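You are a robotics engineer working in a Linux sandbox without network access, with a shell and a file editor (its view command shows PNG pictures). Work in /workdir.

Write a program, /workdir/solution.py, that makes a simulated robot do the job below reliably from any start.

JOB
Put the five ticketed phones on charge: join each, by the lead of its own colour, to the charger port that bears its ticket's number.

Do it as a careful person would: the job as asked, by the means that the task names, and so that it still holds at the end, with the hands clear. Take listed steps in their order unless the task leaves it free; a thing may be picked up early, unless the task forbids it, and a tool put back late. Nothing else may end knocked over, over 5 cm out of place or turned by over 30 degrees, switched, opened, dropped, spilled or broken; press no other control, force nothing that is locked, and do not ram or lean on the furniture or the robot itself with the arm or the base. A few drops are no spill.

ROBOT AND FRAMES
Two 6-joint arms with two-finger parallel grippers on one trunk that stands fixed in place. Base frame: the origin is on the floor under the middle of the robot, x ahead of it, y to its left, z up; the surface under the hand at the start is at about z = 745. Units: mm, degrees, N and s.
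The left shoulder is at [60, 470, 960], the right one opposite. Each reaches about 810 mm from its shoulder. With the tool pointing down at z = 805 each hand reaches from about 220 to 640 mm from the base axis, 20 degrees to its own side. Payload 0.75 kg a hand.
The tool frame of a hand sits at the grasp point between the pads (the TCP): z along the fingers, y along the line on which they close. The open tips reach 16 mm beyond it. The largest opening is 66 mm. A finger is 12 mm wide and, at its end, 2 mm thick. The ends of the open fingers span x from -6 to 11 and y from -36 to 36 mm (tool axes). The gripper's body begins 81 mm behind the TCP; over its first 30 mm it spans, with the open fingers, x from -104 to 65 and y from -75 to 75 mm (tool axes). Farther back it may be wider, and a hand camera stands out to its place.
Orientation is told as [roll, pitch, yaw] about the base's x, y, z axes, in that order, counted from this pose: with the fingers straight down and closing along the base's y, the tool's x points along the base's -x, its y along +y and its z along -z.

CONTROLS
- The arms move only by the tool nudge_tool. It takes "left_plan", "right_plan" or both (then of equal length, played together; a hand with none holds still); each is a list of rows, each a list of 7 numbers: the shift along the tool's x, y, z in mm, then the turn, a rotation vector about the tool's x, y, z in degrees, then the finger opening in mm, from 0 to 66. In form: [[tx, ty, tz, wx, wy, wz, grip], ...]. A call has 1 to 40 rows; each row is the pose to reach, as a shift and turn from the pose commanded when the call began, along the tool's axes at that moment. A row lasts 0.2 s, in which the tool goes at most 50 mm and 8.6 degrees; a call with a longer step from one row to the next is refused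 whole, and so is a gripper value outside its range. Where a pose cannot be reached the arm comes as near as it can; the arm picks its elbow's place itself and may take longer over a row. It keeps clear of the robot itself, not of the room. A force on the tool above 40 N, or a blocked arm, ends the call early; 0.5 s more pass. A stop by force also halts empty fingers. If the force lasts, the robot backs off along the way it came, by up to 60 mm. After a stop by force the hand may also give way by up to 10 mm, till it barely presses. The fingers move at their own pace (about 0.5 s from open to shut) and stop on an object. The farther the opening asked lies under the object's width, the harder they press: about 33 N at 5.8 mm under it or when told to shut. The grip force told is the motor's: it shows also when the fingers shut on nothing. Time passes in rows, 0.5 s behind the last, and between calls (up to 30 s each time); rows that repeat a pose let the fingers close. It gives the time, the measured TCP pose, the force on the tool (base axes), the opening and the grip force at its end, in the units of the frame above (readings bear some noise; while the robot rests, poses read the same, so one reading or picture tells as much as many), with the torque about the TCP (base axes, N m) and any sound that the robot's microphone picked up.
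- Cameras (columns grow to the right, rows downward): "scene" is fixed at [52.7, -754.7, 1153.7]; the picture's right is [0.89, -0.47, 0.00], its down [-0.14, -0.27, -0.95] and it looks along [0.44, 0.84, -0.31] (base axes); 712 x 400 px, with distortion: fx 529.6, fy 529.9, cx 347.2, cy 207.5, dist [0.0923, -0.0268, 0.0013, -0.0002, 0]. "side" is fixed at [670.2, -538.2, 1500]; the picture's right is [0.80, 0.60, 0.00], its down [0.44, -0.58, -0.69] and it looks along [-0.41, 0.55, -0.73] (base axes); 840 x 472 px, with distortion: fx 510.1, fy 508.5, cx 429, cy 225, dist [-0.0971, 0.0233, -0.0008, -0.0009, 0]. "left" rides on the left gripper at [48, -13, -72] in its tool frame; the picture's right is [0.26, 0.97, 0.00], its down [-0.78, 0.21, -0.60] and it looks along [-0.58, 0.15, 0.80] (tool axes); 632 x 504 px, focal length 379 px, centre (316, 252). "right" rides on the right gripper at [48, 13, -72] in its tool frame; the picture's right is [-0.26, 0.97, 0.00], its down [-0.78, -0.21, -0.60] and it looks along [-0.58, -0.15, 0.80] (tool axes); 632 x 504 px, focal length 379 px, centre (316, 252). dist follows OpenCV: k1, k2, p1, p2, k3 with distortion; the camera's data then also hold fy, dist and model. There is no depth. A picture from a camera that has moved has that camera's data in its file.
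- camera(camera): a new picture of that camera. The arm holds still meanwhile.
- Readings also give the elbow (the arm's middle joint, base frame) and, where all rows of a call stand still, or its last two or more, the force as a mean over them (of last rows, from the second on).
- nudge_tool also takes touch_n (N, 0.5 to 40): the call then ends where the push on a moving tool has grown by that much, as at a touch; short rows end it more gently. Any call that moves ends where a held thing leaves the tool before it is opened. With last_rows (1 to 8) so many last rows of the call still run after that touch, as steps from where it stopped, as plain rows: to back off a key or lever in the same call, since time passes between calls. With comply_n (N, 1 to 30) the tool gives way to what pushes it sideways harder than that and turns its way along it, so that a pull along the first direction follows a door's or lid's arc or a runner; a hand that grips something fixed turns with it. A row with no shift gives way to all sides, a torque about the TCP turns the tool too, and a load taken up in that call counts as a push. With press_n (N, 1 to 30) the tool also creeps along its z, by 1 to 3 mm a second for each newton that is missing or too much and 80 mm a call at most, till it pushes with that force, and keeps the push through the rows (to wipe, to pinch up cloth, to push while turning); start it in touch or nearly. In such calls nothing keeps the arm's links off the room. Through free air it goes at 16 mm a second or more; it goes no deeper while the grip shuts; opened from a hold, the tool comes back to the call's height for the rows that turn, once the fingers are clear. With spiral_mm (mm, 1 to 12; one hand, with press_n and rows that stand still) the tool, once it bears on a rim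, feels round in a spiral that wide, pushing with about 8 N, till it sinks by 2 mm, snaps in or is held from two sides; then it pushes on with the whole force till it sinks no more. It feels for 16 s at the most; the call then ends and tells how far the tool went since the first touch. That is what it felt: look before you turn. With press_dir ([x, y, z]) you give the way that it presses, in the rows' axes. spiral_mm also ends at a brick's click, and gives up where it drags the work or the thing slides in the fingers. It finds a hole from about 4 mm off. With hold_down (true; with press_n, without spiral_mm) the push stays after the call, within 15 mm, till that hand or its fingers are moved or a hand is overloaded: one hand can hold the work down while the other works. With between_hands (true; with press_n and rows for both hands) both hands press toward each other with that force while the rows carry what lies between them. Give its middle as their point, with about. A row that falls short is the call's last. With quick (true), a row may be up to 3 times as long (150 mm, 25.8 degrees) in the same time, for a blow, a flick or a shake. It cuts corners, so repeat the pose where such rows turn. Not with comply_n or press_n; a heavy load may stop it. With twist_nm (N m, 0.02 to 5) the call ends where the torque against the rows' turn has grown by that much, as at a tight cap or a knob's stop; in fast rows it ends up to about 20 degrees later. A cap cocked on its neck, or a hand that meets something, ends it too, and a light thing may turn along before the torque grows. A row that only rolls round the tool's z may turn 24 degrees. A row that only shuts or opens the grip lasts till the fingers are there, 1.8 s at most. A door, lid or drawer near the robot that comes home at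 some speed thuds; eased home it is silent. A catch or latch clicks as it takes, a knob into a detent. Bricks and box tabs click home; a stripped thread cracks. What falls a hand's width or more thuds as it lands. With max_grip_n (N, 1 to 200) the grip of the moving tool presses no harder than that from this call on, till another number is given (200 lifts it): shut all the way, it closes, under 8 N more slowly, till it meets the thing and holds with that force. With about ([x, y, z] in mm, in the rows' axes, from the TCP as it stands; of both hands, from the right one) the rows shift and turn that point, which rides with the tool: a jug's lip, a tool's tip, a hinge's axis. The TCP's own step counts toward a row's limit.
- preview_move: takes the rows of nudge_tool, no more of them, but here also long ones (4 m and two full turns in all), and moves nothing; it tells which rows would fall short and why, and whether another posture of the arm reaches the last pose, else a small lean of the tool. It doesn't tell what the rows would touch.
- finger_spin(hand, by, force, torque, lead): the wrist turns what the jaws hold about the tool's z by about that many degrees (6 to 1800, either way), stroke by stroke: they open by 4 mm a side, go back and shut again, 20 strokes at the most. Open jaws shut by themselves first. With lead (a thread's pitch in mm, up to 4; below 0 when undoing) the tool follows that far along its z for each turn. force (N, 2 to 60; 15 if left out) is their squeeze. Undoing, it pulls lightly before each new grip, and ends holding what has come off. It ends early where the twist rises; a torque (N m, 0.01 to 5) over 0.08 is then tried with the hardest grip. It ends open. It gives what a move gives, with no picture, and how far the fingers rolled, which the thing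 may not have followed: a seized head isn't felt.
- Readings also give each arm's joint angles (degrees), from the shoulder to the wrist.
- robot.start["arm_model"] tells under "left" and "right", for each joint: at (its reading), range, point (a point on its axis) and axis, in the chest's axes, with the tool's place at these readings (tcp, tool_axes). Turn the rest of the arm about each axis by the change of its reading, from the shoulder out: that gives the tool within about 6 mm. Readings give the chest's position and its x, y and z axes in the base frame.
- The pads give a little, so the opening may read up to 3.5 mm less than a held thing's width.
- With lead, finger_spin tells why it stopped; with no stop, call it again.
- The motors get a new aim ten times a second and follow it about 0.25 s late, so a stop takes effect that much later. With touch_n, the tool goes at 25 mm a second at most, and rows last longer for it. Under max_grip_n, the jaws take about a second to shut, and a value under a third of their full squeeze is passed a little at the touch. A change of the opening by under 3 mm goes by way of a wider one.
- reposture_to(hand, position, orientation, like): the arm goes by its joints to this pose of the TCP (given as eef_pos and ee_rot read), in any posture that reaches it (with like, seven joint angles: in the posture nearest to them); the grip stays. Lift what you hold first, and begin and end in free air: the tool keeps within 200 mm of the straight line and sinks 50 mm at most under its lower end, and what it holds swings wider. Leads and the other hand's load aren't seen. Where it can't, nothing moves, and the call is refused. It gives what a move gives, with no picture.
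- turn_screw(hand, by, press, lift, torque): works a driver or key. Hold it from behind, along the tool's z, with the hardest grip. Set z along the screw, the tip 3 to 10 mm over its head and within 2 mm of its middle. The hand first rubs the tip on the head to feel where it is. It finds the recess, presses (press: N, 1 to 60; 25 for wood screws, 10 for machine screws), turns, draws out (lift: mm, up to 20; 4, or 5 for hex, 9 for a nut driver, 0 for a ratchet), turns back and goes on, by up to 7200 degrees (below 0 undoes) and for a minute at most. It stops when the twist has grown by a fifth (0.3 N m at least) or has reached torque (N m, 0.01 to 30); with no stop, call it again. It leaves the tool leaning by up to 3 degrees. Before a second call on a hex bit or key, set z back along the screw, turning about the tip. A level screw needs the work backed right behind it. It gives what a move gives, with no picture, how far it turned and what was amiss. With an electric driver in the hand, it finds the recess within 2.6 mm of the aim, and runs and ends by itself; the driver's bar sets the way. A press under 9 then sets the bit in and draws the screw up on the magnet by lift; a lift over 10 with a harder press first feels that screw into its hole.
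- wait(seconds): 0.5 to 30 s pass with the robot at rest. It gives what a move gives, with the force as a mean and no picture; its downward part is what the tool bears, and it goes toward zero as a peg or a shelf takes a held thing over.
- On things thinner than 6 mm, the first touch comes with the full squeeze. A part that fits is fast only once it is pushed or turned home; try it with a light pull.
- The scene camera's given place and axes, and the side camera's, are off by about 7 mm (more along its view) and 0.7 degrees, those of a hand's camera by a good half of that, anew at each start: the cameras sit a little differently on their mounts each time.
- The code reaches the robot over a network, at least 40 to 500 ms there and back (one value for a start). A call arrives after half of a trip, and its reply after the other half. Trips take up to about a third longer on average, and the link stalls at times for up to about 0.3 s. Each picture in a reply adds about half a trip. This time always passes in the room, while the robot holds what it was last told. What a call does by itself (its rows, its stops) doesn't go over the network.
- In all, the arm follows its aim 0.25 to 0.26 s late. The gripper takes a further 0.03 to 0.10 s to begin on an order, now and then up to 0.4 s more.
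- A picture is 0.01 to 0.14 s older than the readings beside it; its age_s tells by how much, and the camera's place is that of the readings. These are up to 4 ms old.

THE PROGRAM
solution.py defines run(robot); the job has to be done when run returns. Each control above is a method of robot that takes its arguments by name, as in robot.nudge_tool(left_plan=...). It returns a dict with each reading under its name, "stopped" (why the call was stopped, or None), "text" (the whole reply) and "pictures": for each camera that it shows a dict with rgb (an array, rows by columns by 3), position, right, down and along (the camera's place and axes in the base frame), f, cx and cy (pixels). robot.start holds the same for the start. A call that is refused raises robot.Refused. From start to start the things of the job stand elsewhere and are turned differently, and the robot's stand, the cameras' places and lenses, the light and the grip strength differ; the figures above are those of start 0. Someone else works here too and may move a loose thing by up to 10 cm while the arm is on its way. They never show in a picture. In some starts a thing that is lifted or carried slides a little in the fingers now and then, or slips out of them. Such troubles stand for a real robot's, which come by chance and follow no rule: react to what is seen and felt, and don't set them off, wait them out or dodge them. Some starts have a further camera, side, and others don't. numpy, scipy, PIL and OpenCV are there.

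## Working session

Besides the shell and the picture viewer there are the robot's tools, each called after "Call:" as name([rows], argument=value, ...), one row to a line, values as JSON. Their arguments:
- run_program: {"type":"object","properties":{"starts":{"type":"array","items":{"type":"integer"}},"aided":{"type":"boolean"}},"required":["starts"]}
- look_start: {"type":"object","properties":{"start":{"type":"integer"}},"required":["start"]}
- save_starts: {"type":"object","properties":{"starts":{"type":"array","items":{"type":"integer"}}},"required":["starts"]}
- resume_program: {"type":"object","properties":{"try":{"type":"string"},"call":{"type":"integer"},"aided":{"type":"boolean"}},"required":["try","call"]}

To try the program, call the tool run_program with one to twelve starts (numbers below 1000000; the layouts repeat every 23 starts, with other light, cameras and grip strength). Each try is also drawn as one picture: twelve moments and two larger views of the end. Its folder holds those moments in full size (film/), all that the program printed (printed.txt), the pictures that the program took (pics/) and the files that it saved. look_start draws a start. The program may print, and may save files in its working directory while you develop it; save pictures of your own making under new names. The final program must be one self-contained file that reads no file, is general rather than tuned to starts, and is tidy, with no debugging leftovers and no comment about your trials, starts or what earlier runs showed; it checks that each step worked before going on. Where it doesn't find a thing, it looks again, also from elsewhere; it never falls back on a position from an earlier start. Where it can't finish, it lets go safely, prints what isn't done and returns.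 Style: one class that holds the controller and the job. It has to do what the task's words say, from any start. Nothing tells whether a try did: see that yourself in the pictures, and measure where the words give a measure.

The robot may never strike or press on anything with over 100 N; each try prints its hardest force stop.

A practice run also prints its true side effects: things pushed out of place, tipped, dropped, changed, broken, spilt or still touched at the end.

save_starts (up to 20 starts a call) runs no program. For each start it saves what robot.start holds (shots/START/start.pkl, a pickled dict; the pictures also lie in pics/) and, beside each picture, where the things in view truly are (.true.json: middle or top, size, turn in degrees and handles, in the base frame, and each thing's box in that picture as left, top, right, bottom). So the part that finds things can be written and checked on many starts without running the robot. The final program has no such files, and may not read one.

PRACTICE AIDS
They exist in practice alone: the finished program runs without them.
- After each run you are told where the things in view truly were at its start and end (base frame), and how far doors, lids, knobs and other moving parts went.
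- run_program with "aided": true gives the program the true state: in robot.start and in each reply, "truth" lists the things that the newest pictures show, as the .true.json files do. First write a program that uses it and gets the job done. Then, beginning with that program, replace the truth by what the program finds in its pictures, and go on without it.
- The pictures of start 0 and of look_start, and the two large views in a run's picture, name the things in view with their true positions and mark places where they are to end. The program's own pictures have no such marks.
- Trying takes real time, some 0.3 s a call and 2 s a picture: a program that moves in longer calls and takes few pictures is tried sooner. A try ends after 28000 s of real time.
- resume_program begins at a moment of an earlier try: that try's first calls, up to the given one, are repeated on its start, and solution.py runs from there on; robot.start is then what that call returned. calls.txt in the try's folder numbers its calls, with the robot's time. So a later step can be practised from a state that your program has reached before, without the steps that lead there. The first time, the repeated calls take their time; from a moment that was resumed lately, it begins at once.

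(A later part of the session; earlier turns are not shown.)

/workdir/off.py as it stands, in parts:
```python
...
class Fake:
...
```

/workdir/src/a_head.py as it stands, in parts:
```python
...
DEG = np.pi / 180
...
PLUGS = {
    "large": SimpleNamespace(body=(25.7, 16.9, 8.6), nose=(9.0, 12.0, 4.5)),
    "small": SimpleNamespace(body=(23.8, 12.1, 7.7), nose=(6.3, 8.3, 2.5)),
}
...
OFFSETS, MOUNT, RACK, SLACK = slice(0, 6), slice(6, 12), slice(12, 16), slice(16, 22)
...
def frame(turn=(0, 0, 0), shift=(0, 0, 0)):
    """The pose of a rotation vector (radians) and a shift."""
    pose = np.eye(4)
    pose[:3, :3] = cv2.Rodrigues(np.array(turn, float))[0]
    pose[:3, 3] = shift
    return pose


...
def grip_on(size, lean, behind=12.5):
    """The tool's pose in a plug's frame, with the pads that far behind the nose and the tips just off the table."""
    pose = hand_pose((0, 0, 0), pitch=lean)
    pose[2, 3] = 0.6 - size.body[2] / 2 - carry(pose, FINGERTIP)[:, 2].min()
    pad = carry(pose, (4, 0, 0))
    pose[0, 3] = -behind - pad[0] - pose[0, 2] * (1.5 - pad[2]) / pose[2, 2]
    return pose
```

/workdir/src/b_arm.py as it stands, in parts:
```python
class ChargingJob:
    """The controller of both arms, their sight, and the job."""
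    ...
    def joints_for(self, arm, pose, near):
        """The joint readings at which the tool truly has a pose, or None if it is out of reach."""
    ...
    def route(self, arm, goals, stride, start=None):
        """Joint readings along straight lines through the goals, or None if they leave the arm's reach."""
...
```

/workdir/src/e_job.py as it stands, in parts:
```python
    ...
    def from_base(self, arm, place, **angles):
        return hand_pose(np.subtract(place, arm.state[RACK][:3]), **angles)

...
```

View /workdir/tmp/m.png

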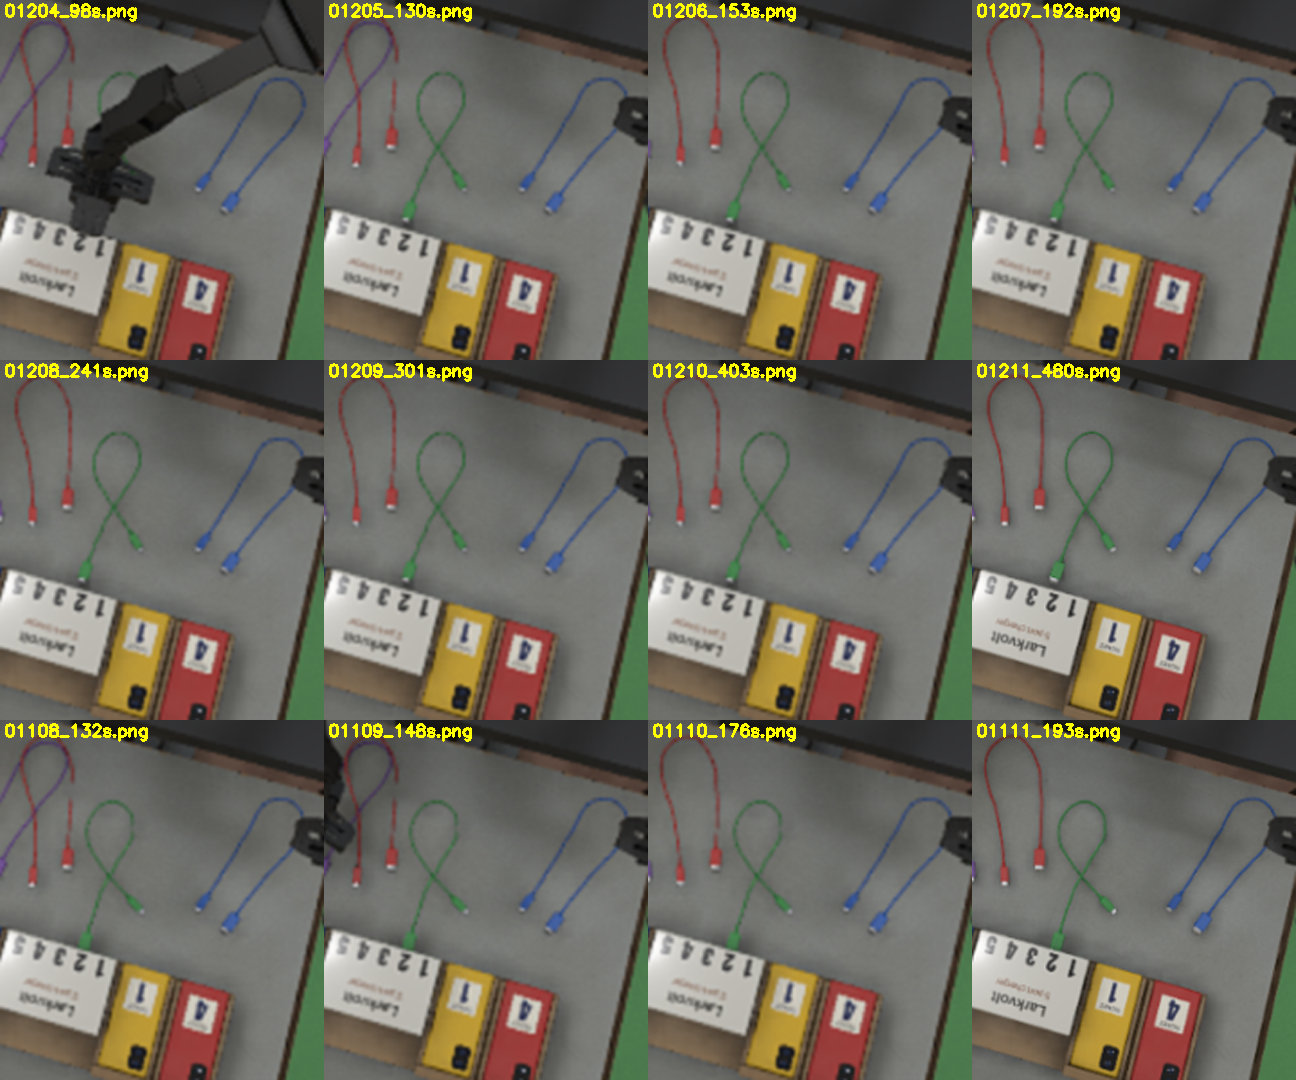

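```bash
cd /workdir && cat > t7.py <<'E'
from off import *
job=ChargingJob(Fake(2)); arm=job.arms[0]; arm.state[RACK]=525,0,745,0
def q(pose):
    ready=job.from_base(arm,(360,220,900)); p=job.route(arm,[pose],150,(ready,job.joints_for(arm,ready,arm.rest))); return None if p is None else p[-1]/DEG
for lean in (-33,-25,-15):
  print('lean',lean,'insert j5:',[(y,None if (a:=q(frame(shift=(0,y,40))@grip_on(PLUGS['small'],lean))) is None else int(a[4])) for y in (-50,-35,-25,0,50,100,200,300,375)])
for lean in (-33,-20,0):
  for h in (-90,-40,0,40,90):
    print(lean,h,' | '.join(' '.join('%3s'%('-' if (a:=q(frame((0,0,h*DEG),(x,y,4))@grip_on(PLUGS['small'],lean))) is None else int(a[4])) for y in (-120,-90,-60,-30,0,100,250,400,470)) for x in (-230,-160,-90,-20)))
t=time.time(); q(frame(shift=(0,0,40))@grip_on(PLUGS['small'],-33)); print(time.time()-t)
E
python t7.py
```

```text
lean -33 insert j5: [(-50, None), (-35, None), (-25, None), (0, 57), (50, 47), (100, 39), (200, 27), (300, 16), (375, 9)]
lean -25 insert j5: [(-50, None), (-35, None), (-25, None), (0, 67), (50, 54), (100, 45), (200, 33), (300, 23), (375, 18)]
lean -15 insert j5: [(-50, None), (-35, None), (-25, None), (0, None), (50, 66), (100, 57), (200, 44), (300, 36), (375, 32)]
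-33 -90  29  25  23  21  20  22  30  39  44 |  38  34  31  29  28  28  34  43  49 |   -  46  42  39  37  35  40  49  54 |   -   -   -  52  49  44  47  56  61
-33 -40  34  29  25  21  18  13   -   -  31 |  35  29  24  20  16   7 -16  25  28 |  40  33  27  22  18   5  10  21  26 |   -   -  35  29  24  11   9  21  27
-33 0   -  65  59  54  50  39  29   -   - |   -  66  58  53  48  36  24  24   - |   -   -  61  54  48  35  21  16   - |   -   -   -   -  52  35  19   8  -6
-33 40   -   -   -   -  83  65  47  33  31 |   -   -   -   -  86  65  46  32  28 |   -   -   -   -   -  67  47  32  26 |   -   -   -   -   -  72  49  33  27
-33 90   -   -   -   -   -  92  68  51  44 |   -   -   -   -   -  99  72  55  49 |   -   -   -   -   -   -  78  61  54 |   -   -   -   -   -   -  87  68  61
-20 -90  48  43  38  34  31  23  21  28  33 |  60  52  46  42  39  31  28  34  38 |   -   -  59  53  48  40  36  41  45 |   -   -   -   -  63  50  46  49  53
-20 -40  51  44  39  34  30  17   1  11  16 |  58  49  43  37  33  20   6  12  17 |   -   -  50  44  38  26  14  17  21 |   -   -   -  55  48  33  23  24  27
-20 0   -  68  60  54  49  36  19  10 -10 |   -   -  64  57  51  36  19   5  -1 |   -   -   -  63  55  39  22   9   6 |   -   -   -   -  66  45  27  16  14
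-20 40   -   -   -  80  72  55  37  22  16 |   -   -   -   -  77  58  39  23  17 |   -   -   -   -   -  62  42  27  21 |   -   -   -   -   -  69  47  32  27
-20 90   -   -   -   -   -  73  54  39  33 |   -   -   -   -   -  79  58  44  38 |   -   -   -   -   -  90  65  50  45 |   -   -   -   -   -   -  73  58  53
0 -90   -   -  70  64  58  45  30  22  22 |   -   -   -  72  65  51  37  30  29 |   -   -   -   -  79  59  45  38  37 |   -   -   -   -   -  71  54  47  47
0 -40   -   -  70  64  58  44  30  22  21 |   -   -   -  72  65  50  36  29  28 |   -   -   -   -  78  58  44  37  37 |   -   -   -   -   -  70  53  46  46
0 0   -   -  72  64  59  45  30  22  21 |   -   -   -  73  66  51  37  29  28 |   -   -   -   -  79  59  44  37  36 |   -   -   -   -   -  70  53  46  45
0 40   -   -  73  66  60  46  31  22  21 |   -   -   -  75  67  52  37  29  28 |   -   -   -   -   -  60  45  38  37 |   -   -   -   -   -  72  54  47  46
0 90   -   -  75  67  61  47  32  23  22 |   -   -   -  78  69  53  38  30  29 |   -   -   -   -   -  61  46  38  37 |   -   -   -   -   -  74  55  47  47
0.019992589950561523
```

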